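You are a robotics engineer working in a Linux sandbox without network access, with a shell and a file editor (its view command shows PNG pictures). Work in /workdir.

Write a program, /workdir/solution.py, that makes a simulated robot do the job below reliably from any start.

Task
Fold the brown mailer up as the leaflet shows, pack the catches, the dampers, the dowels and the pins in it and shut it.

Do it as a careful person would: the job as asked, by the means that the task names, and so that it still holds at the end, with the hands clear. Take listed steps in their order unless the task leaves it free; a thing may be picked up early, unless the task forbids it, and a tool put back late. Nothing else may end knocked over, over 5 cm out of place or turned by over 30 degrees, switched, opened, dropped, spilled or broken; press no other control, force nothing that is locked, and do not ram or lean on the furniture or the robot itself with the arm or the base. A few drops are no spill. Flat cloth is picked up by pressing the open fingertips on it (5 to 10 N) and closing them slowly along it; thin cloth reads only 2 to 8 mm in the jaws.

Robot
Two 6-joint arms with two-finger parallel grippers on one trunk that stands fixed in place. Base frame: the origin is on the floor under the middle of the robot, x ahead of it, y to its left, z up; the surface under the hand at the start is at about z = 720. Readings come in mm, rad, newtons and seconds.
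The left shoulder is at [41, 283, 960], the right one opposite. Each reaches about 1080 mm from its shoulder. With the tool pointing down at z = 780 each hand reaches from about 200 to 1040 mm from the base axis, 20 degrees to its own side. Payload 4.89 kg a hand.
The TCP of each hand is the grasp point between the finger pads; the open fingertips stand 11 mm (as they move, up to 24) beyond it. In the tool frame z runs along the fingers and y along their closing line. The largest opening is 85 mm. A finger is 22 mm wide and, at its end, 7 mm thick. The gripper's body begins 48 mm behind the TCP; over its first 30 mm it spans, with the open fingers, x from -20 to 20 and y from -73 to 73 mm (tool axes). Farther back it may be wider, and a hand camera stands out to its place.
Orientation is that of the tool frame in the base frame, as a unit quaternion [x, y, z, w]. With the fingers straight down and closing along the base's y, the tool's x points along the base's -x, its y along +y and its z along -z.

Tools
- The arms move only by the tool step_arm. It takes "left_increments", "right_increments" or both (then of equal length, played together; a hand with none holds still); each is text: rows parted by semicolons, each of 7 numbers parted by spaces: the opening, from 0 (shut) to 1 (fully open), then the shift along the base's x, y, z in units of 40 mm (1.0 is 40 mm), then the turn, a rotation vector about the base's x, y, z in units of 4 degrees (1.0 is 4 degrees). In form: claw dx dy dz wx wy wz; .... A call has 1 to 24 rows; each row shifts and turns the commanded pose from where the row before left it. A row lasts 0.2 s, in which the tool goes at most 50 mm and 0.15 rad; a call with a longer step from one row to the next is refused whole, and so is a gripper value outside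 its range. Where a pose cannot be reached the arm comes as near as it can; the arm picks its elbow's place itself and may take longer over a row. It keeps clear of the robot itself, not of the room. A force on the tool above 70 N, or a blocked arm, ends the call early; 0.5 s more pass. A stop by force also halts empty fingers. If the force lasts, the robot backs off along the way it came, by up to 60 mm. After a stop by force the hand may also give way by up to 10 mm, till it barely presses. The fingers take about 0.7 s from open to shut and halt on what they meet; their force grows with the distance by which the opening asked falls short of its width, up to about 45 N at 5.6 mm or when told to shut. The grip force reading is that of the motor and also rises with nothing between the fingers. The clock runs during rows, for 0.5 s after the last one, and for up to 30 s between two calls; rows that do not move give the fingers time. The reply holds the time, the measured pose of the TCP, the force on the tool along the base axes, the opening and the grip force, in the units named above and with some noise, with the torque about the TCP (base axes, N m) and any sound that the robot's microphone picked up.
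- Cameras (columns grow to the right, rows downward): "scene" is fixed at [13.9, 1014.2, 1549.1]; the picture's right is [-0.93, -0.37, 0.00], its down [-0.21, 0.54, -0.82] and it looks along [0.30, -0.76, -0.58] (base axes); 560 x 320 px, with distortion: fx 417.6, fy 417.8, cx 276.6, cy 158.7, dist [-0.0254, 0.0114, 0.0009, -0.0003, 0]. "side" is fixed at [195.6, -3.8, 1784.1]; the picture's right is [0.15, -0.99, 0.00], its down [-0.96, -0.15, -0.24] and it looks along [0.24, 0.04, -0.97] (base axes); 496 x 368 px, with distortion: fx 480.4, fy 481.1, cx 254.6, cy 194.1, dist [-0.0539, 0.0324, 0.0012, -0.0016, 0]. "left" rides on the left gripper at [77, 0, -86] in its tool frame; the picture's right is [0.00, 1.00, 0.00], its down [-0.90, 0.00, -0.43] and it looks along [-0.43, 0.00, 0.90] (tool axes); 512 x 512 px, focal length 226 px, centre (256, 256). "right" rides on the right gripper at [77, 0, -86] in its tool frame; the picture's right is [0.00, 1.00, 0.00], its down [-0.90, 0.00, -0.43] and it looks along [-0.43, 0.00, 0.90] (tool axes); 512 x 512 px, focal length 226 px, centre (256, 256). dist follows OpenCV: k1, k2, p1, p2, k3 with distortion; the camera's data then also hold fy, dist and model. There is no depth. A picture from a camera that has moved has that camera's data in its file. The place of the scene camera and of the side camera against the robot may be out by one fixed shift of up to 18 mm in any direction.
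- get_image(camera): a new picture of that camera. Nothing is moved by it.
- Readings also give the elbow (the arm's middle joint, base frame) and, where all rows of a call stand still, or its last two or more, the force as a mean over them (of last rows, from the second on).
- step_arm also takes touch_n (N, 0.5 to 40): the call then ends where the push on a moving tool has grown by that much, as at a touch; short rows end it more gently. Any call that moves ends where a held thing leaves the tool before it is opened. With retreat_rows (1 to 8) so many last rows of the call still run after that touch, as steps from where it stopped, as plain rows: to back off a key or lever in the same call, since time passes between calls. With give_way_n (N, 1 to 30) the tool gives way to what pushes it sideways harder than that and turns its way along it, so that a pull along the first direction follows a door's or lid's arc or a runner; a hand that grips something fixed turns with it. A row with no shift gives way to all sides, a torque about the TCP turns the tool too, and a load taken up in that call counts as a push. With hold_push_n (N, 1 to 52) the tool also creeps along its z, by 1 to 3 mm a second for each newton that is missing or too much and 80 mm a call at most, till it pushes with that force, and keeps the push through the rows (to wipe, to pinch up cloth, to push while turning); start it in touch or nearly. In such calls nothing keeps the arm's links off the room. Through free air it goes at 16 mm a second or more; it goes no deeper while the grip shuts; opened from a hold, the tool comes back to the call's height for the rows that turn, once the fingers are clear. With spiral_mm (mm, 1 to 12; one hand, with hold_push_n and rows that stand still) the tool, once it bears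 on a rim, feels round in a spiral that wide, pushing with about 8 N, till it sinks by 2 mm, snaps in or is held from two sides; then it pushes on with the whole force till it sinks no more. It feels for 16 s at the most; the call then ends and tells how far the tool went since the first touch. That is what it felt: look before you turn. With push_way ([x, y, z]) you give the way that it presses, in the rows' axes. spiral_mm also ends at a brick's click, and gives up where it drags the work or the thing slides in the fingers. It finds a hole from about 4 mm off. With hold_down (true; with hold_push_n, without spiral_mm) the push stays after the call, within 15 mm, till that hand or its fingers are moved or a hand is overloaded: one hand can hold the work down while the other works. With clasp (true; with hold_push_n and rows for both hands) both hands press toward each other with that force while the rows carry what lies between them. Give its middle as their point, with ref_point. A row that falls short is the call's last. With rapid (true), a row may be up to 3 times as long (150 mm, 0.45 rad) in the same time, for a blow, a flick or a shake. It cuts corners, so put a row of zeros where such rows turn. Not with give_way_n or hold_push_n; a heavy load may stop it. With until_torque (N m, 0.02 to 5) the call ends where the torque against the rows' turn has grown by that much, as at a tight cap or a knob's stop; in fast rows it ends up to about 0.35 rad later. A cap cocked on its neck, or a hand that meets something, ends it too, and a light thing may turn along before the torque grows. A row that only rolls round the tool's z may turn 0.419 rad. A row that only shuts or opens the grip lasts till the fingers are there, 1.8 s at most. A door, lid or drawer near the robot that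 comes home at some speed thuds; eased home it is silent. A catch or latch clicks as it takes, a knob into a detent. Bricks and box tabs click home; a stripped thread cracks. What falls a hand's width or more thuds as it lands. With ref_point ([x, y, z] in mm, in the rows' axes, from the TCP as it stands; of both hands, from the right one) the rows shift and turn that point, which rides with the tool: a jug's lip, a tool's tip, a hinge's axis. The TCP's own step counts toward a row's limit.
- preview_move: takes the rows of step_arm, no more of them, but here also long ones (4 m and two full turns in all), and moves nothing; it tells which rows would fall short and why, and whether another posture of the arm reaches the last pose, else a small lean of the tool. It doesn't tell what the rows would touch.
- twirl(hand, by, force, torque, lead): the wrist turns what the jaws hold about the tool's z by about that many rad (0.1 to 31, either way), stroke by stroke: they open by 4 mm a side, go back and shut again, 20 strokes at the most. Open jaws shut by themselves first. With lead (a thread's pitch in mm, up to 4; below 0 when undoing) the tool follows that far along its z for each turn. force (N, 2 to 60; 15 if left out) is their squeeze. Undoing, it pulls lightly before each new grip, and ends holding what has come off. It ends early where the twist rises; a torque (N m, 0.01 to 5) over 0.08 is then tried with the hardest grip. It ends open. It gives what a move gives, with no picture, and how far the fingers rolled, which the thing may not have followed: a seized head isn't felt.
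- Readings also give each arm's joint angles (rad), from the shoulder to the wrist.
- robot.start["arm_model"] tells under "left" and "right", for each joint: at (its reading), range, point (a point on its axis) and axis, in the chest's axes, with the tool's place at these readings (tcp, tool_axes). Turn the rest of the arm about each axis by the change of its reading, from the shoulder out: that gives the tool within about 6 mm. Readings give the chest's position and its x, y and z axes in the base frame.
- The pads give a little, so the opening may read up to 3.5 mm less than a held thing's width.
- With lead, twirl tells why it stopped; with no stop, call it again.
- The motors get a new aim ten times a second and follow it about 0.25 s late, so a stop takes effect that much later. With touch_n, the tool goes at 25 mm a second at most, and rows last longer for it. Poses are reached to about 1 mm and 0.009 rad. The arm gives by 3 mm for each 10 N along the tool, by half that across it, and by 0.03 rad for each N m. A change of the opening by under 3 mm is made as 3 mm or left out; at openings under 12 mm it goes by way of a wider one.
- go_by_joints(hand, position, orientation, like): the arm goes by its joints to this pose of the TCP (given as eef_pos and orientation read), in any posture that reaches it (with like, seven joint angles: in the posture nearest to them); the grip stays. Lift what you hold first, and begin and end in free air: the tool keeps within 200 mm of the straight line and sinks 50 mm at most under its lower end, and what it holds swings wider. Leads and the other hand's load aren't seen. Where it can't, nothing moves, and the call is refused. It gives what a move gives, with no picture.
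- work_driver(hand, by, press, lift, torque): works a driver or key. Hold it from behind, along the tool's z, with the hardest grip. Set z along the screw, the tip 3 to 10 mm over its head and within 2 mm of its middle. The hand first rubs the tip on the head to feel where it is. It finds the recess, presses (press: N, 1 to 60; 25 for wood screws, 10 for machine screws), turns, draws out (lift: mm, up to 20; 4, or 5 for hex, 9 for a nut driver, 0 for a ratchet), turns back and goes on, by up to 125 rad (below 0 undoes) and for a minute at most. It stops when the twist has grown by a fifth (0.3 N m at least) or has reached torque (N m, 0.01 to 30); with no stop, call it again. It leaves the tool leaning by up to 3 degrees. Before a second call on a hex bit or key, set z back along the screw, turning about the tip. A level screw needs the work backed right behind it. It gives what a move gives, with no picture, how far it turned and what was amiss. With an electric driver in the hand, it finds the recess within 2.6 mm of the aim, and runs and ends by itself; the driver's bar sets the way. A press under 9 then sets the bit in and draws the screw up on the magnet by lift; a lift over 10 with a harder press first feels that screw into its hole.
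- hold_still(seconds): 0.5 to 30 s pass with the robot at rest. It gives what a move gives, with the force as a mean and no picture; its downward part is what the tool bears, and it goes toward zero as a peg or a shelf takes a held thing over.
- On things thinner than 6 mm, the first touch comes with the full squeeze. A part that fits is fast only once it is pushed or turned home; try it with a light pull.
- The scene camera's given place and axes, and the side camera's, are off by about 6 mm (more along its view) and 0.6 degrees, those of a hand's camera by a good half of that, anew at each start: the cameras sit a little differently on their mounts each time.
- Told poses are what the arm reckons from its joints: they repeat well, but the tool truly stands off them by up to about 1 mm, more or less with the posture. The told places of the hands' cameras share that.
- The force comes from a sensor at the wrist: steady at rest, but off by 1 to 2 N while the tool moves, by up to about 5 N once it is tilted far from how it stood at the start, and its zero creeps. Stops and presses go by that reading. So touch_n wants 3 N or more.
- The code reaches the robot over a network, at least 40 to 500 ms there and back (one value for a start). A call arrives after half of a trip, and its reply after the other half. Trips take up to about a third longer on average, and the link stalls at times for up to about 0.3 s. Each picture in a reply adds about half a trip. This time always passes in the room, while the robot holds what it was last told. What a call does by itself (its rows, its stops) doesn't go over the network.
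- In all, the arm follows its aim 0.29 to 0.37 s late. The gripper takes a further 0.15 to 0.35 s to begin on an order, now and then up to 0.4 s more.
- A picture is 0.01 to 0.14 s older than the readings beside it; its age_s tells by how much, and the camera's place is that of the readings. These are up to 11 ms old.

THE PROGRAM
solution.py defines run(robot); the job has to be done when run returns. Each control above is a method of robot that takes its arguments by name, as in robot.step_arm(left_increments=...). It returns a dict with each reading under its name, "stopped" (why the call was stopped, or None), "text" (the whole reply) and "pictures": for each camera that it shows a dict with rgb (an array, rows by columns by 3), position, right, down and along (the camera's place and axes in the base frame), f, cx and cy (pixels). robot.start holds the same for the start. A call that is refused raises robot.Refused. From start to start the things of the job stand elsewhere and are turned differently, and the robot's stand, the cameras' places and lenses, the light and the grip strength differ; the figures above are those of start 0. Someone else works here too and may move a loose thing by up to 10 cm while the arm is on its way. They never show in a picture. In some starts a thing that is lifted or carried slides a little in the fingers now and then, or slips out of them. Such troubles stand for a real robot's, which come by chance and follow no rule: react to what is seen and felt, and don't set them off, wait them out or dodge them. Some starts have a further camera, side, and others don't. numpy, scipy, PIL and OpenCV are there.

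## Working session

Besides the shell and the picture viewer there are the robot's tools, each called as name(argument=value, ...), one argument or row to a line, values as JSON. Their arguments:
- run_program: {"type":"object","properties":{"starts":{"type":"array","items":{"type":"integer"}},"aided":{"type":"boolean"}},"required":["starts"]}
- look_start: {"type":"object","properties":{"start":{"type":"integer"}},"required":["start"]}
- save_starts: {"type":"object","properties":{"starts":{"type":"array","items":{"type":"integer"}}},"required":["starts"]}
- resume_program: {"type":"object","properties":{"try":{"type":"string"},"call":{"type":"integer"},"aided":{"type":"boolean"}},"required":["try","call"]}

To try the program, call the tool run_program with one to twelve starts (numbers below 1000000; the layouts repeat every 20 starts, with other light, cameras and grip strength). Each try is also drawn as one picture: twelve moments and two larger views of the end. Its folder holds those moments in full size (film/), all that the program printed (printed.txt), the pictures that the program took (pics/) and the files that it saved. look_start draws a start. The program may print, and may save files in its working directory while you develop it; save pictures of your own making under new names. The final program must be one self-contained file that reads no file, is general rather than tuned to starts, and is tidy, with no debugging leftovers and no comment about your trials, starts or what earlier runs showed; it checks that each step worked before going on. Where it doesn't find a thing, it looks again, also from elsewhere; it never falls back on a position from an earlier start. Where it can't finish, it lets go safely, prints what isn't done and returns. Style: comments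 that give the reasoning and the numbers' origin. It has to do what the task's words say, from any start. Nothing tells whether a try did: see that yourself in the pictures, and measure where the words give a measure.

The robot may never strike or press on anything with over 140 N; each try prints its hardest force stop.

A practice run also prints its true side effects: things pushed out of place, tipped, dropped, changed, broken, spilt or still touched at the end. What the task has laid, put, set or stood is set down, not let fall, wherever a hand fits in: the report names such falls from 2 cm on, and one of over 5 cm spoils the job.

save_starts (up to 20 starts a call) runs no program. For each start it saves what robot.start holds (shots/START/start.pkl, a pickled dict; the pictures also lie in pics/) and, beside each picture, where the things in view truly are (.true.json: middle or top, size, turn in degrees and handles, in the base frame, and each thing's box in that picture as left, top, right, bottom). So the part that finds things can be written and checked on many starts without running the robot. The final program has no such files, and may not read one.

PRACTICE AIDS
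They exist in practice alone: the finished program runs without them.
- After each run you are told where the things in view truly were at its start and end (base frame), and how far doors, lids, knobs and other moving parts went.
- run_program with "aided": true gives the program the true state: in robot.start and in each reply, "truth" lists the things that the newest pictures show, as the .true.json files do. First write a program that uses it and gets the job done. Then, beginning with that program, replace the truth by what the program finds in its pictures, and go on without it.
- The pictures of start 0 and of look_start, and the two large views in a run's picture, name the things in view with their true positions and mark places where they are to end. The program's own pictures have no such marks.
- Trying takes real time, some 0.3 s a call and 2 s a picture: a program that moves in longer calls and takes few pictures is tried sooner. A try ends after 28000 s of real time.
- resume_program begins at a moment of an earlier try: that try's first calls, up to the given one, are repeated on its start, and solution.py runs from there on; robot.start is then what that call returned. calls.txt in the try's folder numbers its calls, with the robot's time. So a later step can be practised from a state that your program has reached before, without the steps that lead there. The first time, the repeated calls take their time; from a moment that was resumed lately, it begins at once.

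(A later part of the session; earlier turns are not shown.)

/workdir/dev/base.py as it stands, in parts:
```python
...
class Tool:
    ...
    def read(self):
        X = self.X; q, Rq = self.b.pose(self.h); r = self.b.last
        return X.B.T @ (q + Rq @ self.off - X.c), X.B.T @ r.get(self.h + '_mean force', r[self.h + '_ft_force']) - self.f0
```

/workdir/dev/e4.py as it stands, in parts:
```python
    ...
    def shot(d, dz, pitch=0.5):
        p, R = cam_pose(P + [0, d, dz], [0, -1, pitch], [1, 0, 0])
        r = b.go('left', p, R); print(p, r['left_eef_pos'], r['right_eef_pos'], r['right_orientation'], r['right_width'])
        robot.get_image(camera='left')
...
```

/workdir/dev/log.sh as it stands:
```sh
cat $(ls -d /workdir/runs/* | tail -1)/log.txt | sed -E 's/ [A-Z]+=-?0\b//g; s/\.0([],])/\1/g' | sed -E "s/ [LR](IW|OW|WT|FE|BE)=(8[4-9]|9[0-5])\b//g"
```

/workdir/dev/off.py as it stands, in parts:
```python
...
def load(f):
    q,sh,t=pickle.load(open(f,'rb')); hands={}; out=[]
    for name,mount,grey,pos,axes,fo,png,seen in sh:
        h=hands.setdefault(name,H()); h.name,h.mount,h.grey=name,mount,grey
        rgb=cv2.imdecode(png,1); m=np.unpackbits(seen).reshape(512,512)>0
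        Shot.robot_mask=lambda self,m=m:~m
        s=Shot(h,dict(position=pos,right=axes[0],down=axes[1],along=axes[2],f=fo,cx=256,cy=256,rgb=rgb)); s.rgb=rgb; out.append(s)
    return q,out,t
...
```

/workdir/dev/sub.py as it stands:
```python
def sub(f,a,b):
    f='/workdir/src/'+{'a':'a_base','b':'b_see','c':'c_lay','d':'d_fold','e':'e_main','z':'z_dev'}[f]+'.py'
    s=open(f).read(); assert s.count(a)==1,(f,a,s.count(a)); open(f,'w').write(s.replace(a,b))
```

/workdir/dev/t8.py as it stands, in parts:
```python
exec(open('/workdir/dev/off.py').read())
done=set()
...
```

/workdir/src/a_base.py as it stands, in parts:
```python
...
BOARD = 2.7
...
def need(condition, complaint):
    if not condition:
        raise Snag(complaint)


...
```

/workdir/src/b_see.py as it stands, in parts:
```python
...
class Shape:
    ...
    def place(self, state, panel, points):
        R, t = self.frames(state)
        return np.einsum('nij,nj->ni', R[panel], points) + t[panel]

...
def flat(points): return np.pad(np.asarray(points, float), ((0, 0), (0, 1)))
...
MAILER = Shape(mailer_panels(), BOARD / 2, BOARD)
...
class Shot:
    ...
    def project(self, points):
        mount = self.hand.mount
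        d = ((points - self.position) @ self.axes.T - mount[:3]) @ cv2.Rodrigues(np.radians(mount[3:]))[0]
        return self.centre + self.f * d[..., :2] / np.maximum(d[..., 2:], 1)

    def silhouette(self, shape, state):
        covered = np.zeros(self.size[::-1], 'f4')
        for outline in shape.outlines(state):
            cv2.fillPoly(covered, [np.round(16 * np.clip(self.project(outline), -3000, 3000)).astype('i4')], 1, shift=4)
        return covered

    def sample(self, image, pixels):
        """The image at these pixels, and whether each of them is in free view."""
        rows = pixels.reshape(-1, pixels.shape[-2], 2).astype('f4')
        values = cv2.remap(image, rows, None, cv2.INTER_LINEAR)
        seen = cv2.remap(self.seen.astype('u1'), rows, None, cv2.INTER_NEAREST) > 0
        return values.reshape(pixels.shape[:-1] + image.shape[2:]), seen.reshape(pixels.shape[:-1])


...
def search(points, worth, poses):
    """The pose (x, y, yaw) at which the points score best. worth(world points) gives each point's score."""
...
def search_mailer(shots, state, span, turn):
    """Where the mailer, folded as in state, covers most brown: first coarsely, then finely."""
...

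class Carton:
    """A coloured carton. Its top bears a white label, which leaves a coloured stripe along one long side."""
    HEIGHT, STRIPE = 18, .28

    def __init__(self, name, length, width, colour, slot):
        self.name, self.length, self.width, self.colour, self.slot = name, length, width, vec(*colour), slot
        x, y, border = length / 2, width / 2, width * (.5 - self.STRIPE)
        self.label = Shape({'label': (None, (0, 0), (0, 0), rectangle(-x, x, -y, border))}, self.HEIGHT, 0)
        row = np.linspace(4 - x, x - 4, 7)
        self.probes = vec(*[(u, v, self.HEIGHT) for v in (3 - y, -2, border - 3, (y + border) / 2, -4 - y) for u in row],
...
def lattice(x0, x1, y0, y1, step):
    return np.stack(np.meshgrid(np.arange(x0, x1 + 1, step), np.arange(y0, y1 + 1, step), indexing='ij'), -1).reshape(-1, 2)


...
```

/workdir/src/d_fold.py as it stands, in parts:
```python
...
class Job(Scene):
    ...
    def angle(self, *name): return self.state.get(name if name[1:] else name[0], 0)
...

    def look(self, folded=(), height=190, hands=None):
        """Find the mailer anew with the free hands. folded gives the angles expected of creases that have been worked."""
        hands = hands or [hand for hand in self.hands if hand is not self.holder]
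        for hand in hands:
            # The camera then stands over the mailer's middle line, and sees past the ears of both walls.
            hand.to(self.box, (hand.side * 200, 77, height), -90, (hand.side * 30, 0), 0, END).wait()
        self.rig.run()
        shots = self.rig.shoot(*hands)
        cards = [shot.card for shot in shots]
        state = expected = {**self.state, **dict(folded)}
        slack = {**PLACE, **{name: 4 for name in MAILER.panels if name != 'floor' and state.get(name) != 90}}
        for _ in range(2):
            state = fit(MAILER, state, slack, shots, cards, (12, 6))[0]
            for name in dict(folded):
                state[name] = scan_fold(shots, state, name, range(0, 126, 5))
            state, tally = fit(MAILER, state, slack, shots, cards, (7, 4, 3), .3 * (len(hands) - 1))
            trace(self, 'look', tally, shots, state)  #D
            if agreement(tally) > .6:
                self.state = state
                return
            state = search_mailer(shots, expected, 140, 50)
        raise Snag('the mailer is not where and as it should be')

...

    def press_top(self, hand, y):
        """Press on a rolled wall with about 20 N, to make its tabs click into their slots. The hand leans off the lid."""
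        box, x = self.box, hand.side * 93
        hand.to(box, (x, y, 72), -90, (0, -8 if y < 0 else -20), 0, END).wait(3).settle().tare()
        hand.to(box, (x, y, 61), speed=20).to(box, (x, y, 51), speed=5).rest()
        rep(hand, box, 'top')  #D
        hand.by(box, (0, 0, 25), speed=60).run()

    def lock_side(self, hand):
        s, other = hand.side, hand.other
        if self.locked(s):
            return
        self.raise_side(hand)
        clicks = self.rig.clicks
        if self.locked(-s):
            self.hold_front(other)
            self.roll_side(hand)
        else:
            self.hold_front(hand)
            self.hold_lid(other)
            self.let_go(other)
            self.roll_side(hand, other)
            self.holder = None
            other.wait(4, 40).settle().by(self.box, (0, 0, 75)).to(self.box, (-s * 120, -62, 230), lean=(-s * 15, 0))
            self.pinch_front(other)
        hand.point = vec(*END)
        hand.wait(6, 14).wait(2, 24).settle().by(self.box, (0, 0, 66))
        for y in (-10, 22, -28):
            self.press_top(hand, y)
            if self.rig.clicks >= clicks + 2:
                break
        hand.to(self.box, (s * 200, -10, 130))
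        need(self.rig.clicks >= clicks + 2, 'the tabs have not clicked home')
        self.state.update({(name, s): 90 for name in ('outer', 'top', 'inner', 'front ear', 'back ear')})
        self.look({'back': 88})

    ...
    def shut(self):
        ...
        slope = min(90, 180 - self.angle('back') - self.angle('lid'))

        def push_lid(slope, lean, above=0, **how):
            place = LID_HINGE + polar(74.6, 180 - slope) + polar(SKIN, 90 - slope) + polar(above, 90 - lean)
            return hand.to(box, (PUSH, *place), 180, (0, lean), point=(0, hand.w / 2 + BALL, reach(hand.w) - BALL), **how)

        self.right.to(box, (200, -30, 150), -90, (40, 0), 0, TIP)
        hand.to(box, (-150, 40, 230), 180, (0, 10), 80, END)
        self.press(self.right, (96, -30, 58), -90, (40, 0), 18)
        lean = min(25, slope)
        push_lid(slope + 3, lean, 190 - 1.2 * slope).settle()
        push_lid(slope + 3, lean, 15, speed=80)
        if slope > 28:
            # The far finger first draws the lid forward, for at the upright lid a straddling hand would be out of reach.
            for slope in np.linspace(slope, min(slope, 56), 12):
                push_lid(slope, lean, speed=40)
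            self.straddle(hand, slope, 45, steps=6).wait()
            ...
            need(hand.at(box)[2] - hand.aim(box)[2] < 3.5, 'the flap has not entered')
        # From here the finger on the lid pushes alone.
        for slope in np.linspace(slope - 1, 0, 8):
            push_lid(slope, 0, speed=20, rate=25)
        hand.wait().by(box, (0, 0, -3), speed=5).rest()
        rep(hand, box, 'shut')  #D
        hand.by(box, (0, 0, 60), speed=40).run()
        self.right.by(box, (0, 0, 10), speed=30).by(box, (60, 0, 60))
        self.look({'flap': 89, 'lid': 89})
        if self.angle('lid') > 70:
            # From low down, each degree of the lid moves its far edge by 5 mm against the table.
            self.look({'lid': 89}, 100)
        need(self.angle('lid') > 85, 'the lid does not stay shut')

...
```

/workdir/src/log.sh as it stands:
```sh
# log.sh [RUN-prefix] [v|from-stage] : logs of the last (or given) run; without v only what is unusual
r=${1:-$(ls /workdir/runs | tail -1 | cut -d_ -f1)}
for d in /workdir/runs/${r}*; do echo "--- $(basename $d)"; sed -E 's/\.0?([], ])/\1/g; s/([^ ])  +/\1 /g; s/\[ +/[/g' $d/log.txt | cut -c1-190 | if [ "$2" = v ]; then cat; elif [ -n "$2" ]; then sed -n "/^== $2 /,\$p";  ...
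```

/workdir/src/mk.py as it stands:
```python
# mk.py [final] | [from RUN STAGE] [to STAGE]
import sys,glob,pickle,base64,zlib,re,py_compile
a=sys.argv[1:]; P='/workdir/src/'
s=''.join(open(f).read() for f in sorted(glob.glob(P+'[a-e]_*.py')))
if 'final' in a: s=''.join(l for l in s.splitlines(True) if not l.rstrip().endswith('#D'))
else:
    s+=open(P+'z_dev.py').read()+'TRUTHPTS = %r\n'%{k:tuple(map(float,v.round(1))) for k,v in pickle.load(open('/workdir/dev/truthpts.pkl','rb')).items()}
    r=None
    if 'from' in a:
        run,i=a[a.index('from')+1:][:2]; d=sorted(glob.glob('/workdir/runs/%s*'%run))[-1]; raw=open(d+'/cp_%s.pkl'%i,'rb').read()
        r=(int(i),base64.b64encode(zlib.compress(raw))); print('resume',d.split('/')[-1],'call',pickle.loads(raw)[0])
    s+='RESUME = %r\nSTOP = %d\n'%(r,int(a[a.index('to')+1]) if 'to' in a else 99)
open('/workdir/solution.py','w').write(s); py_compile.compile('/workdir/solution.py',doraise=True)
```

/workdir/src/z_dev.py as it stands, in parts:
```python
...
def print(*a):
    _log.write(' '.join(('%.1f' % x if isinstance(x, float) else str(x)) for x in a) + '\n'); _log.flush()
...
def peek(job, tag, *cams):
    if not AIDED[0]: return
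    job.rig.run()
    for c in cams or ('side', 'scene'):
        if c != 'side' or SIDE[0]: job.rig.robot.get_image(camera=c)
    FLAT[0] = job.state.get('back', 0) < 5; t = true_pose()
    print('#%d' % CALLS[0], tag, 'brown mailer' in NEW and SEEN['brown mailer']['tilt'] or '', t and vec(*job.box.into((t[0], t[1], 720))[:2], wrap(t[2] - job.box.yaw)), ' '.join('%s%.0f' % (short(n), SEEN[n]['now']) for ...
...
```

```bash
cd /workdir; cat dev/v.py dev/off.py; rm -f /tmp/v.png; python3 - <<'E'
import cv2,glob,pickle
d=glob.glob('runs/064_start50*')[0]
ims=[cv2.imread(d+'/fit_%03d.jpg'%n) for n in (304,307)]
import numpy as np
cv2.imwrite('/tmp/v.png',np.vstack(ims))
for r in sorted(glob.glob('runs/064_*')):
    fs=sorted(glob.glob(r+'/fit_*.pkl'))[-2:]
    for f in fs:
        q,sh,t=pickle.load(open(f,'rb'))
        print(f,{k:round(float(v),1) for k,v in q.items() if k in('back','lid','flap','front',('wing',1),('wing',-1))},{n[13:]:v.get('now') for n,v in t.items() if n[13:] in('lid','back wall','front wall')})
E
```

```text
import cv2,sys,glob,numpy as np
# v.py run file[:x0,y0,x1,y1] ... -> /tmp/v.png, each tile 400 high
d=sorted(glob.glob('/workdir/runs/%s*'%sys.argv[1]))[-1]; T=[]
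import os; H=int(os.environ.get('H',400)); N=int(os.environ.get('N',3))
for a in sys.argv[2:]:
    n,_,c=a.partition(':'); im=cv2.imread(sorted(glob.glob(d+'/pics/%s*.png'%n))[0])
    if c: x0,y0,x1,y1=map(int,c.split(',')); im=im[y0:y1,x0:x1]
    T.append(cv2.resize(im,(int(im.shape[1]*H/im.shape[0]),H),interpolation=cv2.INTER_CUBIC))
rows=[np.hstack(T[i:i+N]) for i in range(0,len(T),N)]; W=max(r.shape[1] for r in rows)
cv2.imwrite('/tmp/v.png',np.vstack([np.pad(r,((0,0),(0,W-r.shape[1]),(0,0))) for r in rows]))
import pickle,glob,sys,os,types
S=''.join(l for f in sorted(glob.glob('/workdir/src/[a-d]_*.py')) for l in open(f) if not l.rstrip().endswith('#D'))
exec(S)
np.set_printoptions(suppress=True,precision=2,linewidth=200)
class H:
    pass
def load(f):
    q,sh,t=pickle.load(open(f,'rb')); hands={}; out=[]
    for name,mount,grey,pos,axes,fo,png,seen in sh:
        h=hands.setdefault(name,H()); h.name,h.mount,h.grey=name,mount,grey
        rgb=cv2.imdecode(png,1); m=np.unpackbits(seen).reshape(512,512)>0
        Shot.robot_mask=lambda self,m=m:~m
        s=Shot(h,dict(position=pos,right=axes[0],down=axes[1],along=axes[2],f=fo,cx=256,cy=256,rgb=rgb)); s.rgb=rgb; out.append(s)
    return q,out,t
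def truth_state(q,t):
    q=dict(q)
    for n,v in t.items():
        if 'now' not in v: continue
        w=n.replace('brown mailer ','').split(); s={'left':-1,'right':1}.get(w[0])
        k={'front wall':'front','back wall':'back','lid':'lid','tuck flap':'flap','outer wall':'outer','wall top':'top','inner wall':'inner','lid wing':'wing'}.get(' '.join(w[1:] if s else w),' '.join(w[1:]))
        q[(k,s) if s else k]=v['now']
    return q
runs/064_start40/fit_288.pkl {'front': 89.2, 'back': 91.3, 'lid': 82.5, 'flap': 89.6, ('wing', -1): 98.3, ('wing', 1): 105.1} {'lid': 90.7, 'front wall': 89.1, 'back wall': 91.3}
runs/064_start40/fit_291.pkl {'front': 89.2, 'back': 91.5, 'lid': 86.5, 'flap': 89.4, ('wing', -1): 98.3, ('wing', 1): 105.1} {'lid': 90.7, 'front wall': 89.1, 'back wall': 91.3}
runs/064_start41/fit_254.pkl {'front': 89.0, 'back': 91.2, 'lid': 82.7, 'flap': 80.3, ('wing', -1): 100.2, ('wing', 1): 104.9} {'lid': 91.2, 'front wall': 89.1, 'back wall': 91.3}
runs/064_start41/fit_257.pkl {'front': 89.4, 'back': 91.4, 'lid': 88.3, 'flap': 80.3, ('wing', -1): 100.2, ('wing', 1): 104.9} {'front wall': 89.1, 'lid': 91.2, 'back wall': 91.3}
runs/064_start43/fit_324.pkl {'front': 89.5, 'back': 91.2, 'lid': 81.9, 'flap': 89.5, ('wing', -1): 94.4, ('wing', 1): 104.6} {'lid': 90.3, 'back wall': 91.3, 'front wall': 89.1}
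runs/064_start43/fit_327.pkl {'front': 89.3, 'back': 91.4, 'lid': 87.8, 'flap': 89.3, ('wing', -1): 94.4, ('wing', 1): 104.6} {'front wall': 89.1, 'back wall': 91.3, 'lid': 90.3}
runs/064_start45/fit_334.pkl {'front': 89.9, 'back': 91.3, 'lid': 82.9, 'flap': 81.6, ('wing', -1): 95.1, ('wing', 1): 105.0} {'lid': 91.2, 'back wall': 91.1, 'front wall': 89.3}
runs/064_start45/fit_337.pkl {'front': 89.9, 'back': 91.5, 'lid': 85.1, 'flap': 79.3, ('wing', -1): 95.0, ('wing', 1): 105.0} {'lid': 91.2, 'back wall': 91.1, 'front wall': 89.3}
runs/064_start46/fit_288.pkl {'front': 89.1, 'back': 91.0, 'lid': 83.1, 'flap': 89.9, ('wing', -1): 108.9, ('wing', 1): 108.1} {'back wall': 91.3, 'front wall': 89.1, 'lid': 90.1}
runs/064_start46/fit_291.pkl {'front': 89.3, 'back': 91.3, 'lid': 87.8, 'flap': 89.9, ('wing', -1): 108.9, ('wing', 1): 108.1} {'lid': 90.1, 'front wall': 89.1, 'back wall': 91.3}
runs/064_start49/fit_276.pkl {'front': 89.3, 'back': 91.4, 'lid': 82.5, 'flap': 81.5, ('wing', -1): 98.6, ('wing', 1): 104.8} {'front wall': 89.1, 'back wall': 91.3, 'lid': 90.0}
runs/064_start49/fit_279.pkl {'front': 89.3, 'back': 91.6, 'lid': 85.3, 'flap': 81.4, ('wing', -1): 98.6, ('wing', 1): 104.8} {'lid': 90.0, 'front wall': 89.1, 'back wall': 91.3}
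runs/064_start50/fit_358.pkl {'front': 89.8, 'back': 91.3, 'lid': 83.1, 'flap': 89.8, ('wing', -1): 95.1, ('wing', 1): 105.1} {'lid': 90.4, 'back wall': 90.9, 'front wall': 89.3}
runs/064_start50/fit_361.pkl {'front': 89.6, 'back': 91.4, 'lid': 87.9, 'flap': 89.7, ('wing', -1): 95.1, ('wing', 1): 105.1} {'lid': 90.4, 'back wall': 90.9, 'front wall': 89.3}
runs/064_start58/fit_286.pkl {'front': 89.4, 'back': 91.4, 'lid': 82.5, 'flap': 81.7, ('wing', -1): 95.7, ('wing', 1): 105.2} {'front wall': 89.1, 'back wall': 91.3, 'lid': 90.0}
runs/064_start58/fit_289.pkl {'front': 89.2, 'back': 91.6, 'lid': 87.6, 'flap': 81.6, ('wing', -1): 95.7, ('wing', 1): 105.2} {'front wall': 89.1, 'back wall': 91.3, 'lid': 90.0}
```

View /tmp/v.png

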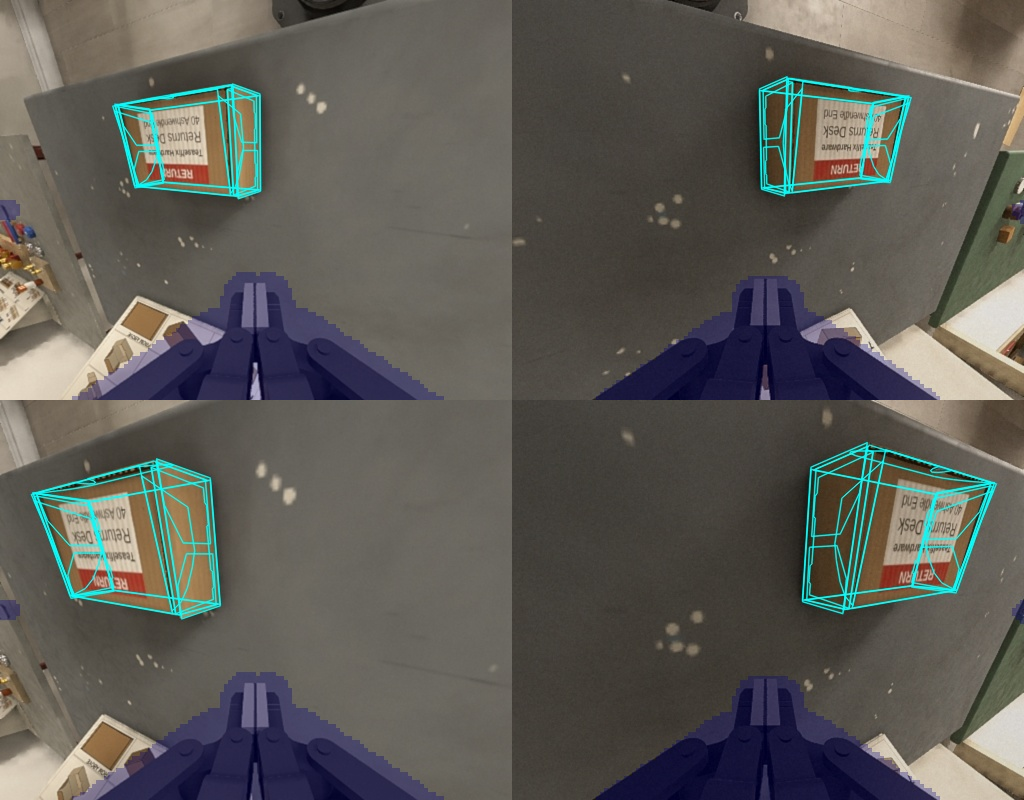

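```bash
cd /workdir; sh src/log.sh 064_start46 13 | head -20; cat > dev/t_lid.py <<'E'
exec(open('/workdir/dev/off.py').read())
def lid_angle(shots,state):
    pts=flat(lattice(-70,70,120,200,1)); k=np.full(len(pts),list(MAILER.panels).index('lid'))
    def like(a):
        w=MAILER.place({**state,'lid':a},k,pts+(0,0,-BOARD/2))
        v=[s.sample(s.light,s.project(w))[0] for s in shots]
        return np.corrcoef(*v)[0,1]
    A=np.arange(60,97,1.); c=[like(a) for a in A]
    return A[np.argmax(c)],max(c),like(80),like(70)
for r in sorted(glob.glob('/workdir/runs/064_*')):
    for f in sorted(glob.glob(r+'/fit_*.pkl'))[-2:]:
        q,sh,t=load(f)
        print(f[-25:],np.array(lid_angle(sh,q)),round(q['back'],1),t['brown mailer lid']['now'])
E
python3 dev/t_lid.py
```

```text
--- 064_start46
== 13 folding the wings and the flap at call 230
#233 look [477.9 -0.3 -90.9] ag 0.95 [0.6 0.4 -0.2] 
  l lid [0.4 -0.1 1.5] F [-0 0 4] 2.8
  r wing [0 -1.8 0.3] F [4 0 3] 7.7
  l wing [-1.1 0.2 -0.1] F [-0 0 3] 9.4
#251 look [486.4 1.4 -89.8] ag 0.97 [0.6 0.6 0.1] Fl51 Lw98 Rw105 | LLW93 RLW104 TF54
== 14 shutting the lid at call 251
  r press [-0.2 0.9 -2.1] F [-1 -1 1] 0.0
shutting the lid: found nothing to press on
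SNAG
#263 snag [-9.6 0.6 -1.3] 
#270 look [488 10.9 -91.2] ag 0.97 [0.3 1.1 -0.2] Lw109 
  r press [0.4 1 6.5] F [-0 0 18] 0.0
#280 bent [-0.6 -1.1 0.3] L36 TF113
  l [-0.4 -0.2 2.2] F [1 -2 5] 34.6
#283 in [-0.8 -1 0.1] L65
  l [-0 -0.9 1.9] F [0 -4 2] 35.7
  l shut [0.3 0.8 0.9] F [0 2 3] 34.6
#288 look [487.6 13.8 -91.4] ag 0.96 [0.5 0.7 -0.3] Li83 Fl90 | L90 TF90
s/064_start40/fit_288.pkl [90.    0.98  0.48  0.19] 91.3 90.7
s/064_start40/fit_291.pkl [90.    0.97  0.22  0.06] 91.5 90.7
s/064_start41/fit_254.pkl [91.    0.99  0.42  0.13] 91.2 91.2
s/064_start41/fit_257.pkl [91.    0.99  0.15  0.  ] 91.4 91.2
s/064_start43/fit_324.pkl [90.    0.98  0.52  0.22] 91.2 90.3
s/064_start43/fit_327.pkl [90.    0.98  0.27  0.12] 91.4 90.3
s/064_start45/fit_334.pkl [91.    0.98  0.46  0.17] 91.3 91.2
s/064_start45/fit_337.pkl [91.    0.98  0.19  0.01] 91.5 91.2
s/064_start46/fit_288.pkl [90.    0.97  0.49  0.18] 91.0 90.1
s/064_start46/fit_291.pkl [90.    0.98  0.23  0.03] 91.3 90.1
s/064_start49/fit_276.pkl [90.    0.99  0.56  0.24] 91.4 90.0
s/064_start49/fit_279.pkl [90.    0.99  0.28 -0.01] 91.6 90.0
s/064_start50/fit_358.pkl [90.    0.99  0.53  0.21] 91.3 90.4
s/064_start50/fit_361.pkl [90.    0.99  0.27  0.06] 91.4 90.4
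s/064_start58/fit_286.pkl [89.    0.99  0.57  0.22] 91.4 90.0
s/064_start58/fit_289.pkl [89.    0.98  0.3   0.07] 91.6 90.0
```

```bash
cd /workdir; for d in runs/06[0-9]*; do echo "$(basename $d): $(grep -E '^grip|lost|left the tool|^== (2|9|13) ' $d/log.txt | awk '/^== 2/{skip=1;printf "| ";next} /^== 9/{skip=0;next} /^== 13/{skip=1} !skip{ if($1=="grip") printf "%s ",$2; else if($1=="NOTE") printf "[SLIP %s] ",$3; else printf "LOST "}')"; done; ls runs/064_start50*; head -30 runs/064_start50*/calls.txt | cut -c1-200
```

```text
060_start22: catches catches 
060_start25: dowels catches dampers | catches dampers dowels pins [SLIP ['r16] LOST pins 
060_start27: catches pins | catches dampers dowels pins 
060_start28: pins dampers catches | catches dampers dowels pins 
060_start30: dampers dowels pins | catches dampers dowels pins 
060_start39: pins catches dowels dampers | catches dampers [SLIP ['r6] LOST 
061_start22: catches | 
061_start24: dowels catches dampers | catches dampers dowels pins 
061_start26: pins dowels | catches dampers dowels pins 
061_start30: dampers dowels pins dampers | catches dampers dowels pins 
061_start31: catches pins dowels | catches dampers dowels pins 
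061_start39: pins catches dowels dampers | catches dampers dowels pins 
062_start22: catches catches | catches dampers [SLIP ['r20] LOST dampers dowels pins 
062_start24: dowels catches dampers | catches dampers dowels [SLIP ['r16] LOST dowels pins 
062_start26: pins [SLIP ['r5] dowels pins | catches dampers dowels pins [SLIP ['r11] LOST pins 
062_start33: dampers pins dowels dampers | catches dampers dowels pins 
062_start36: catches dampers pins | catches dampers dowels [SLIP ['r17] LOST dowels pins 
062_start37: catches dowels pins | catches dampers [SLIP ['r14] LOST dampers dowels pins 
063_start36: catches dampers dowels [SLIP ['r18] LOST dowels pins 
064_start40: dowels dampers catches pins | catches dampers dowels pins 
064_start41: | catches dampers dowels pins 
064_start43: pins catches dampers | catches dampers dowels [SLIP ['r7] LOST dowels pins 
064_start45: dowels catches dampers dowels | catches dampers dowels pins 
064_start46: pins dowels | catches dampers dowels pins 
064_start49: dowels dampers catches | catches dampers dowels pins 
064_start50: dampers dowels pins | catches dampers dowels pins pins 
064_start58: pins dampers [SLIP ['r8] dampers | catches dampers dowels pins 
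calls.txt
cp_0.pkl
cp_1.pkl
cp_10.pkl
cp_11.pkl
cp_12.pkl
cp_13.pkl
cp_14.pkl
cp_2.pkl
cp_3.pkl
cp_4.pkl
cp_5.pkl
cp_6.pkl
cp_7.pkl
cp_8.pkl
cp_9.pkl
film
film.png
fit_010.jpg
fit_010.pkl
fit_041.jpg
fit_041.pkl
fit_045.jpg
fit_045.pkl
fit_052.jpg
fit_052.pkl
fit_086.jpg
fit_086.pkl
fit_092.jpg
fit_092.pkl
fit_097.jpg
fit_097.pkl
fit_105.jpg
fit_105.pkl
fit_115.jpg
fit_115.pkl
fit_120.jpg
fit_120.pkl
fit_132.jpg
fit_132.pkl
fit_141.jpg
fit_141.pkl
fit_164.jpg
fit_164.pkl
fit_169.jpg
fit_169.pkl
fit_185.jpg
fit_185.pkl
fit_190.jpg
fit_190.pkl
fit_194.jpg
fit_194.pkl
fit_208.jpg
fit_208.pkl
fit_221.jpg
fit_221.pkl
fit_235.jpg
fit_235.pkl
fit_252.jpg
fit_252.pkl
fit_258.jpg
fit_258.pkl
fit_270.jpg
fit_270.pkl
fit_288.jpg
fit_288.pkl
fit_304.jpg
fit_304.pkl
fit_307.jpg
fit_307.pkl
fit_319.jpg
fit_319.pkl
fit_331.jpg
fit_331.pkl
fit_334.jpg
fit_334.pkl
fit_346.jpg
fit_346.pkl
fit_358.jpg
fit_358.pkl
fit_361.jpg
fit_361.pkl
log.txt
pics
printed.txt
solution.py
1 2.2 s step_arm
2 2.3 s get_image
3 2.4 s get_image
4 7.1 s step_arm
5 7.1 s get_image
6 7.3 s get_image
7 12.9 s step_arm
8 15.2 s step_arm
9 15.3 s get_image
10 15.5 s get_image
11 25.6 s step_arm
12 25.7 s get_image
13 28.2 s step_arm
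14 30.8 s step_arm
15 32.9 s step_arm
16 35.1 s step_arm
17 36.4 s step_arm
18 38.8 s step_arm
19 41.1 s step_arm
20 46.7 s step_arm
21 47.8 s step_arm
22 47.9 s get_image
23 50.5 s step_arm
24 53.0 s step_arm
25 55.4 s step_arm
26 59.4 s step_arm
27 60.8 s step_arm
28 63.1 s step_arm
29 65.5 s step_arm
30 69.0 s step_arm
```

```bash
cd /workdir; for s in 50 45 58 40 41; do sh src/log.sh 064_start$s 7 | sed -n '1,/^== 9/p' | grep -v "^== " | cut -c1-150; done
```

```text
--- 064_start50
sag 57.4
  l lid [0.2 1.5 4 ] F [-2 -0 6] 3.2
#141 look [497 -4.8 -90.4] ag 0.97 [-1.2 1 -0.4] Fr66 Ba89 | BW88
NOTE #145 ['r4 (right hand): the held thing left the tool]
#150 deeper [0.5 5.1 0.4] FW84 RBE90 RFE90 RIW40 ROW90 RWT87
  r [0 0.4 1.4] F [2 -3 4] 61.6
  r clamp [-0.8 0.3 -0.1] F [3 -1 2] 9.7
#155 clamp [-1 5 -0.2] RIW109 RWT71
  l front wall [0.4 1.4 1.5] F [-1 2 1] 3.2
NOTE #161 ['heard: click, click']
  r top [-0.8 0.3 8 ] F [-0 -1 19] 0.0
#164 look [496 -3 -90.6] ag 0.95 [-0.4 -1 -0.2] | FW90 RIW98
#169 look [496.6 -3.2 -90.9] ag 0.93 [0.1 -0.3 -0.4] | RWT81
  r front wall [0.8 -0.4 1.1] F [0 1 3] 2.7
  l deeper [0.3 1.1 1 ] F [-2 -1 3] 35.1
  l clamp [0.5 0.8 0.1] F [-3 -1 0] 9.2
#179 clamp [0.9 0.3 -0.1] LBE90 LFE90 LIW109 LOW90 LWT71
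NOTE #182 ['heard: click, click']
  l top [1.1 0.6 7.7] F [2 -4 21] 0.0
#185 look [495.7 -2.8 -91.7] ag 0.89 [-1.1 -1.3 -0.6] | LIW89
--- 064_start45
sag 57.7
  l lid [0.4 1.1 3.6] F [-0 0 7] 2.9
#165 look [541.3 -6.4 -90.4] ag 0.97 [0.4 -0.7 -0.4] Fr67 Ba89 | BW89 LIW3 LWT6
NOTE #169 ['r4 (right hand): the held thing left the tool]
#174 deeper [-1.1 3.8 0.3] FW83 RBE90 RFE90 RIW44 ROW90 RWT85
  r [-0.1 -0 1.6] F [1 -3 5] 61.6
  r clamp [-0.6 0.1 0.4] F [0 -1 3] 9.2
#179 clamp [-1.1 4.8 0.3] RIW109 RWT71
  l front wall [0.2 1 0.3] F [-0 1 2] 3.1
NOTE #185 ['heard: click, click']
  r top [-0.8 0.6 7.6] F [-1 -4 20] 0.0
#188 look [540.1 -7.2 -90.5] ag 0.90 [1.1 -0.9 0.5] | FW90 RIW91
#193 look [540.6 -7 -90.6] ag 0.93 [1.3 -0.6 0.2] | RWT88
  r front wall [-0.2 -0.8 0.5] F [1 -1 2] 2.9
  l deeper [-1.1 1.6 1.3] F [-3 -1 5] 36.0
  l clamp [-1.7 1.2 1.1] F [-3 -1 4] 9.2
#203 clamp [-0.6 -0.7 0.1] LBE90 LIW109 LOW90 LWT71
NOTE #206 ['heard: click, click']
  l top [1.8 0.9 6.8] F [3 -1 15] 0.0
#209 look [538.5 -5.5 -90.4] ag 0.92 [0.1 -1.4 0.1] | LIW97
--- 064_start58
sag 58.0
  l lid [-0.7 1 5.1] F [-2 -0 8] 2.8
#142 look [542.2 -6.3 -90.8] ag 0.97 [0.3 0.2 0.2] Fr67 Ba89 | BW88 LIW5 LWT6
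NOTE #148 ['r8 (right hand): the held thing left the tool]
NOTE #149 ['r1 (right hand): the held thing left the tool]
#152 deeper [0.1 0.7 0.3] FW87 RBE90 RFE90 RIW27 ROW90 RWT99
  r [0 0.1 1 ] F [-0 -1 5] 60.8
  r clamp [-0.2 -0.2 -1.8] F [0 0 -0] 9.2
#157 clamp [-0.4 3.7 -0.3] FW82 RIW109 RWT71
  l front wall [-0.7 0.6 0.8] F [-1 1 1] 2.8
NOTE #163 ['heard: click, click']
  r top [-0.9 0.6 7.8] F [-1 -3 19] 0.0
#166 look [541.2 -7.1 -90.3] ag 0.93 [1 -0.6 0.4] | FW90 RIW92
#171 look [541.5 -7.4 -90.7] ag 0.93 [1 -0 0.1] | RWT87
  r front wall [-1 -0.3 0.6] F [1 1 -1] 2.8
NOTE #177 ['r16 (left hand): the held thing left the tool]
  l deeper [-1.1 0.9 0.9] F [-2 1 2] 36.0
  l clamp [-0.7 0.4 1.2] F [-5 0 3] 9.2
#182 clamp [-0.3 -1.6 0.3] LBE90 LFE90 LIW109 LOW90 LWT71
NOTE #185 ['heard: click, click']
  l top [1.8 0.5 7.5] F [5 -2 16] 0.0
#188 look [539.8 -6.6 -90.5] ag 0.90 [0.6 -0.1 -0.5] | LIW97
--- 064_start40
sag 57.3
  l lid [0.5 0.9 4.2] F [-0 -0 9] 3.2
#146 look [475.7 -1.8 -90.4] ag 0.96 [-0.2 0.7 -0.4] Fr66 Ba89 | BW89 LWT4
#154 deeper [0.1 0.3 0.4] FW87 RBE90 RFE90 RIW23 ROW90 RWT99
  r [0.4 -0.8 2.6] F [3 -3 6] 60.8
  r clamp [-0.4 -0.9 1.2] F [0 -2 2] 9.1
#159 clamp [-0.7 3.2 -0 ] FW82 RIW106 RWT74
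  l front wall [-0.3 1.4 0.8] F [2 2 2] 3.2
NOTE #165 ['heard: click, click']
  r top [-0.8 -0.7 8.1] F [2 -3 19] 0.0
#168 look [474.8 -0.7 -90.5] ag 0.93 [0.1 -1.2 -0.1] | FW90 RIW91
#173 look [475.2 -1.4 -90.6] ag 0.93 [0.6 0 0.2] | RWT88
  r front wall [0.7 -0.1 0.4] F [-0 0 0] 2.9
  l deeper [-1 1.9 1.6] F [-3 -1 6] 34.8
  l clamp [-0.5 1.5 0.8] F [-2 0 4] 9.1
#183 clamp [-0.3 -0.1 -0.2] LBE90 LIW103 LOW90 LWT77
NOTE #186 ['heard: click, click']
  l top [0.8 0.7 7.4] F [1 -2 18] 0.0
#189 look [474.8 0.1 -90.8] ag 0.90 [-0.3 -1.1 0.1] | LIW86
--- 064_start41
sag 57.9
  l lid [0.1 1.2 4.3] F [-1 -1 9] 2.8
#114 look [492.8 5 -90.4] ag 0.98 [0 -0.2 -0.4] Fr67 Ba90 | BW89 LIW5 LWT5
#122 deeper [-0.1 0.1 0.5] FW86 RBE90 RFE90 RIW27 ROW90 RWT98
  r [0.9 -0.4 1.4] F [1 -2 5] 62.0
  r clamp [0.1 -1 0.5] F [-0 -1 3] 9.2
#127 clamp [-0.7 2.2 0.3] FW82 RIW109 RWT71
  l front wall [-0.7 0.8 0.4] F [1 1 -0] 3.2
NOTE #133 ['heard: click, click']
  r top [-0.9 0.1 8.1] F [-0 -1 18] 0.0
#136 look [491.6 4.5 -90.6] ag 0.93 [0.4 -0.4 0.3] | FW90 RIW92
#141 look [491.9 4.2 -90.7] ag 0.95 [0.7 -0.2 0 ] | RWT88
  r front wall [0.3 0 0.3] F [-0 -0 -0] 2.8
  l deeper [-0.4 0.8 1.4] F [-2 -1 4] 34.8
  l clamp [-0.7 0.6 1.3] F [-4 0 3] 9.2
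#151 clamp [-0.1 -0 0.3] LBE90 LIW109 LOW90 LWT72
NOTE #154 ['heard: click, click']
  l top [1.4 -0.1 7.6] F [1 -1 18] 0.0
#157 look [490.4 4.9 -90.7] ag 0.93 [0.4 -1.6 -0.1] | LIW87
```

```bash
cd /workdir; for s in 50 45 58 41; do grep -A1 -E "^shows pins" runs/064_start$s*/log.txt | tr '\n' ' '; grep "== 13" runs/064_start$s*/log.txt; done; ls runs/064_start50*/pics | tail -60 | tr '\n' ' '; rm -f /tmp/v.png; python3 - <<'E'
import cv2,glob,re,numpy as np
T=[]
for s in (50,45,58,41,43,49):
    d=glob.glob('runs/064_start%d*'%s)[0]
    n=int(re.search(r'== 13 .* call (\d+)',open(d+'/log.txt').read()).group(1))
    calls=[l.split() for l in open(d+'/calls.txt')]
    k=sum(c[3]=='get_image' for c in calls[:n])
    fs=sorted(f for f in glob.glob(d+'/pics/*.png') if not f.split('/')[-1].startswith('000'))
    print(s,n,k,len(fs),fs[k-1])
    T.append(cv2.imread(fs[k-1])[60:380,86:426])
cv2.imwrite('/tmp/v.png',np.vstack([np.hstack(T[:3]),np.hstack(T[3:])]))
E
```

```text
shows pins 0.97 [0. 0.] [ 0.   2.5 12. ] 0 == 13 folding the wings and the flap at call 267
shows pins 0.66 [-4. -0.] [-1.   0.8 12. ] 0 == 13 folding the wings and the flap at call 268
shows pins 0.75 [-6. -2.] [-0.5 -0.5 12. ] 0 == 13 folding the wings and the flap at call 248
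shows pins 0.67 [-10.   2.] [-0.9 -0.5 12. ] 0 == 13 folding the wings and the flap at call 216
341_side.json 341_side.png 342_scene.json 342_scene.png 344_side.json 344_side.png 345_scene.json 345_scene.png 349_left.json 349_left.png 350_right.json 350_right.png 352_left.json 352_left.png 353_right.json 353_right.png 354_left.json 354_left.png 355_right.json 355_right.png 356_scene.json 356_scene.png 357_side.json 357_side.png 358_scene.json 358_scene.png 364_left.json 364_left.png 365_right.json 365_right.png 377_left.json 377_left.png 378_right.json 378_right.png 380_left.json 380_left.png 381_right.json 381_right.png 382_left.json 382_left.png 383_right.json 383_right.png 384_scene.json 384_scene.png 385_side.json 385_side.png 386_scene.json 386_scene.png 392_left.json 392_left.png 393_right.json 393_right.png 405_left.json 405_left.png 406_right.json 406_right.png 408_left.json 408_left.png 409_right.json 409_right.png 50 267 63 97 runs/064_start50/pics/311_right.png
45 268 60 83 runs/064_start45/pics/313_right.png
58 248 55 67 runs/064_start58/pics/292_right.png
41 216 52 64 runs/064_start41/pics/254_right.png
43 286 71 83 runs/064_start43/pics/334_right.png
49 237 53 65 runs/064_start49/pics/280_right.png
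```

View /tmp/v.png

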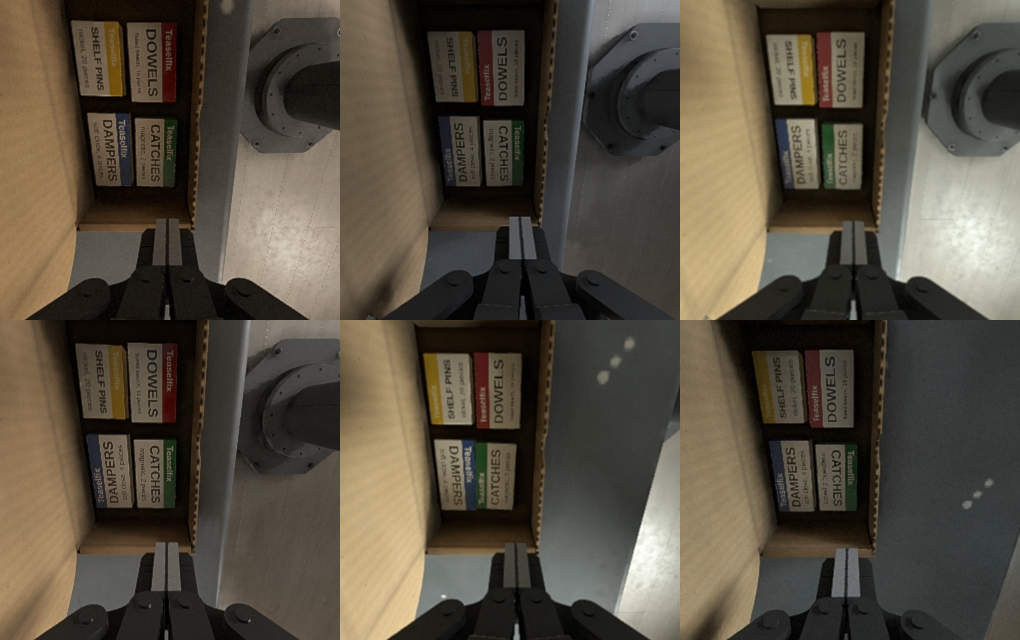

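```bash
cd /workdir; python3 - <<'E'
import glob,re,json,numpy as np
np.set_printoptions(suppress=True,precision=0)
for d in sorted(glob.glob('runs/06[0-9]*')):
    L=open(d+'/log.txt').read().split('\n')
    for i,l in enumerate(L):
        if re.search('lost the',l):
            n=int(re.search(r'#(\d+)',L[i-1]).group(1)) if 'NOTE' in L[i-1] else None
            look=[x for x in L[:i] if ' look ' in x][-1]; bx=np.array(re.search(r'\[(.*?)\]',look).group(1).split(),float)
            name=l.split()[-1]; hand='left' if name in('catches','dampers') else 'right'
            before=[x for x in L[:i] if re.match(r'#\d+ '+name,x)][-1]; after=[x for x in L[i:] if re.match(r'#\d+ '+name,x)][:1]
            f=lambda x:(lambda p:np.array([-(p[1]-bx[1]),p[0]-bx[0]]))(np.array(re.search(r'\[(.*?)\]',x).group(1).split(),float))
            calls=[c.split() for c in open(d+'/calls.txt')]; k=sum(c[3]=='get_image' for c in calls[:n+1])
            fs=sorted(g for g in glob.glob(d+'/pics/*.json') if not g.split('/')[-1].startswith('000') and 'true' not in g)
            j=[json.load(open(g)) for g in fs[k:k+2] if hand in g][0]
            print(d[5:],name,L[i-1][10:18],'from',f(before),'to',after and f(after[0]),'cam z',j['position'][2]-720-70, 'cam x',-(j['position'][1]-bx[1]))
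E
```

```text
060_start25 pins. ['r16 (r from [276. 271.] to [239.  55.] cam z 118.79999999999995 cam x 198.5
060_start39 dampers. ['r6 (le from [-383.   88.] to [] cam z 214.89999999999998 cam x 258.7
062_start22 dampers. ['r20 (l from [-276.  185.] to [-193.    2.] cam z 213.70000000000005 cam x 253.20000000000002
062_start24 dowels. ['r16 (r from [296. 189.] to [214.  -8.] cam z 132.39999999999998 cam x 163.29999999999998
062_start26 pins. ['r11 (r from [401.  45.] to [310.  19.] cam z 117.79999999999995 cam x 217.79999999999998
062_start36 dowels. ['r17 (r from [388. 101.] to [177. -13.] cam z 153.39999999999998 cam x 164.0
062_start37 dampers. ['r14 (l from [-428.  -32.] to [-292.  -21.] cam z 214.0 cam x 254.89999999999998
063_start36 dowels. ['r18 (r from [386. 105.] to [188.  -9.] cam z 215.39999999999998 cam x 254.20000000000002
064_start43 dowels ['r7 (ri from [479.  17.] to [127. -19.] cam z 159.60000000000002 cam x 62.199999999999996
```

```bash
cd /workdir; sh src/log.sh 064_start43 11 | head -30; grep -n -B3 -A12 "lost the" runs/060_start39*/log.txt | cut -c1-170; sed -n 238,256p runs/064_start43*/calls.txt | tr '\n' ';'
```

```text
--- 064_start43
== 11 packing the dowels at call 215
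#218 dowels [492.7 -481.1 -0.9] q 0.92 0.93 [0.3 0.1 9 -0.1 0 ]
#220 look [475.6 -2.1 -90.8] ag 0.93 [-0 -0.3 0.2] 
grip dowels 55.1 22.3
NOTE #225 ['r7 (right hand): the held thing left the tool]
packing the dowels: lost the dowels
SNAG
#231 snag [-0.1 0.3 -0.3] 
#238 look [475.9 -2.6 -91 ] ag 0.90 [0.5 0.1 0 ] 
#249 dowels [456.4 -129.5 -91.6] q 0.77 0.64 [0.4 1.6 9 -1.4 0 ]
  l front wall [-0.2 0.6 0.5] F [1 0 1] 3.0
#255 look [477.5 77.3 -90.3] ag 0.88 [0.6 0.5 -0.5] 
#260 look [477.7 77.6 -90.7] ag 0.93 [0.3 -0.1 -0.2] 
#262 dowels [456.2 -129 -92.7] q 0.95 0.93 [0.9 1.8 9 -0.3 0 ]
#264 look [478 77.6 -90.5] ag 0.92 [0.4 0 0.5] 
grip dowels 55.1 20.0
  r put [-0 0.1 -0 ] F [-0 0 0] 55.1
shows dowels 0.68 [-0 2]
[-0.2 1.3 12 ] 0
== 12 packing the pins at call 272
#275 pins [574.2 -393.6 -89.8] q 0.95 0.92 [1.4 0.8 9 -0.2 0 ]
#277 look [478.1 77.8 -90.5] ag 0.91 [-0.2 0.1 -0.1] 
grip pins 52.2 26.4
  r put [-0.2 -0 -0.2] F [-0 0 -0] 52.2
shows pins 1.01 [0 -4]
[-0.4 1.3 12 ] 0
== 13 folding the wings and the flap at call 286
#289 look [477.7 77.4 -90.6] ag 0.71 [0.5 -0.2 -0.1] Rw-6 
  l lid [-0.4 0.2 1.5] F [1 0 4] 3.0
99-#245 dampers [565.7 382.7 -90.8] q 0.88 0.94 [-1.3  0.3  9.   0.8  0. ]
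100-grip dampers 70.4 19.8
101-NOTE #250 ['r6 (left hand): the held thing left the tool]
102:SNAG packing the dampers: lost the dampers.
103-#256 snag  [41.4 31.9 -5.3] LIW85 LLW90 LWT94 L18
104-#263 look [498.6  -3.2 -88. ] ag 0.16 [-37.6 -15.    7.7] Fr99 Li22 Rw6 
105-#263 look [509.2 -42.7 -95.7] ag 0.95 [ 0.7 -0.6  0. ] Fr90 Lw99 
106-SNAG packing the dampers: cannot find the dampers.
107-#279 snag  [-0.6  0.6 -0. ] 
108-#286 look [509.9 -42.8 -95.5] ag 0.82 [0.7 0.1 0.3]  
109-SNAG packing the dampers: cannot find the dampers.
110-#302 snag  [-0.7 -0.1 -0.3] 
111-Not done: packing the dampers
238 666.9 s get_image;239 673.3 s step_arm;240 675.3 s step_arm;241 675.7 s get_image;242 681.5 s step_arm;243 681.9 s get_image;244 682.5 s get_image;245 687.2 s step_arm;246 687.6 s get_image;247 688.1 s get_image;248 692.3 s step_arm;249 692.6 s get_image;250 694.8 s step_arm;251 699.4 s step_arm;252 703.8 s step_arm;253 706.8 s step_arm;254 709.4 s step_arm;255 709.7 s get_image;256 712.8 s step_arm;
```

```bash
cd /workdir; sed -n 215,237p runs/064_start43*/calls.txt | tr '\n' ';'; python3 - <<'E'
import glob,json
d=glob.glob('runs/064_start43*')[0]
for f in sorted(glob.glob(d+'/pics/2[5-9]*.json')):
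    j=json.load(open(f)); print(f.split('/')[-1],[round(v) for v in j['position']],end='; ')
E
cat runs/064_start43*/printed.txt | head
```

```text
215 620.5 s get_image;216 626.5 s step_arm;217 628.5 s step_arm;218 628.8 s get_image;219 631.6 s step_arm;220 632.0 s get_image;221 634.9 s step_arm;222 637.6 s step_arm;223 640.1 s step_arm;224 645.9 s step_arm;225 648.0 s step_arm;226 649.6 s step_arm;227 650.0 s get_image;228 650.6 s get_image;229 651.1 s get_image;230 651.7 s get_image;231 652.3 s get_image;232 654.9 s step_arm;233 657.3 s step_arm;234 660.1 s step_arm;235 663.1 s step_arm;236 666.0 s step_arm;237 666.3 s get_image;259_left.json [446, 24, 961]; 262_right.json [494, -482, 959]; 264_left.json [481, 253, 1007]; 272_left.json [481, 254, 1007]; 273_right.json [351, -64, 950]; 274_scene.json [129, 578, 1374]; 275_side.json [351, 22, 1762]; 276_scene.json [129, 578, 1374]; 282_left.json [480, 253, 1007]; 283_right.json [472, -258, 1005]; 286_right.json [493, -482, 959]; 288_left.json [450, 377, 1151]; 289_right.json [450, -377, 1150]; 292_left.json [372, 330, 1152]; 293_right.json [374, -330, 1149]; 295_right.json [385, -128, 936]; 
```

```bash
cd /workdir; cat dev/sub.py
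python3 - <<'E'
exec(open('/workdir/dev/sub.py').read())
sub('b','''class Carton:
    """A coloured''','''def lid_angle(shots, state):
    """A lid that is nearly shut is lost in the tray's silhouette. At its true angle, two cameras agree on its print."""
    points = flat(lattice(-70, 70, 120, 200, 1)) - (0, 0, BOARD / 2)
    panel = np.full(len(points), list(MAILER.panels).index('lid'))

    def likeness(angle):
        world = MAILER.place({**state, 'lid': angle}, panel, points)
        return np.corrcoef([shot.sample(shot.light, shot.project(world))[0] for shot in shots])[0, 1]

    return max(np.arange(60.5, 96), key=likeness)


class Carton:
    """A coloured''')
sub('d','''                self.state = state
                return
            state = search_mailer(shots, expected''','''                self.state = state
                return shots
            state = search_mailer(shots, expected''')
sub('d','''        self.look({'flap': 89, 'lid': 89})
        if self.angle('lid') > 70:
            # From low down, each degree of the lid moves its far edge by 5 mm against the table.
            self.look({'lid': 89}, 100)
        need(self.angle('lid') > 85,''','''        shots = self.look({'flap': 89, 'lid': 89})
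        if self.angle('lid') > 70:
            self.state['lid'] = lid_angle(shots, self.state)
        print('lid', self.angle('lid'))  #D
        need(self.angle('lid') > 87,''')
sub('d','''(96, -30, 58)''','''(94.5, -30, 58)''')
sub('d','''    def look(self, folded=(), height=190, hands=None):''','''    def look(self, folded=(), hands=None):''')
sub('d','''(hand.side * 200, 77, height)''','''(hand.side * 200, 77, 190)''')
sub('d','''    def press_top(self, hand, y):''','''    def press_top(self, hand, x, y):''')
sub('d','''        box, x = self.box, hand.side * 93
''','''        box, x = self.box, hand.side * x
''')
sub('d','''        for y in (-10, 22, -28):
            self.press_top(hand, y)
            if self.rig.clicks >= clicks + 2:
                break
''','''        # The tabs click 8 degrees short of square, and the wall is only 9 mm thick: a second press, a little aside, seats it.
        for k, (x, y) in enumerate(((93, -10), (95, 5), (93.5, 22), (93.5, -28))):
            if k < 2 or self.rig.clicks < clicks + 2:
                self.press_top(hand, x, y)
                peek(self, 'top')  #D
''')
E
python3 src/mk.py from 064_start50 7 to 9
```

```text
def sub(f,a,b):
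    f='/workdir/src/'+{'a':'a_base','b':'b_see','c':'c_lay','d':'d_fold','e':'e_main','z':'z_dev'}[f]+'.py'
    s=open(f).read(); assert s.count(a)==1,(f,a,s.count(a)); open(f,'w').write(s.replace(a,b))
resume 064_start50 call 132
```

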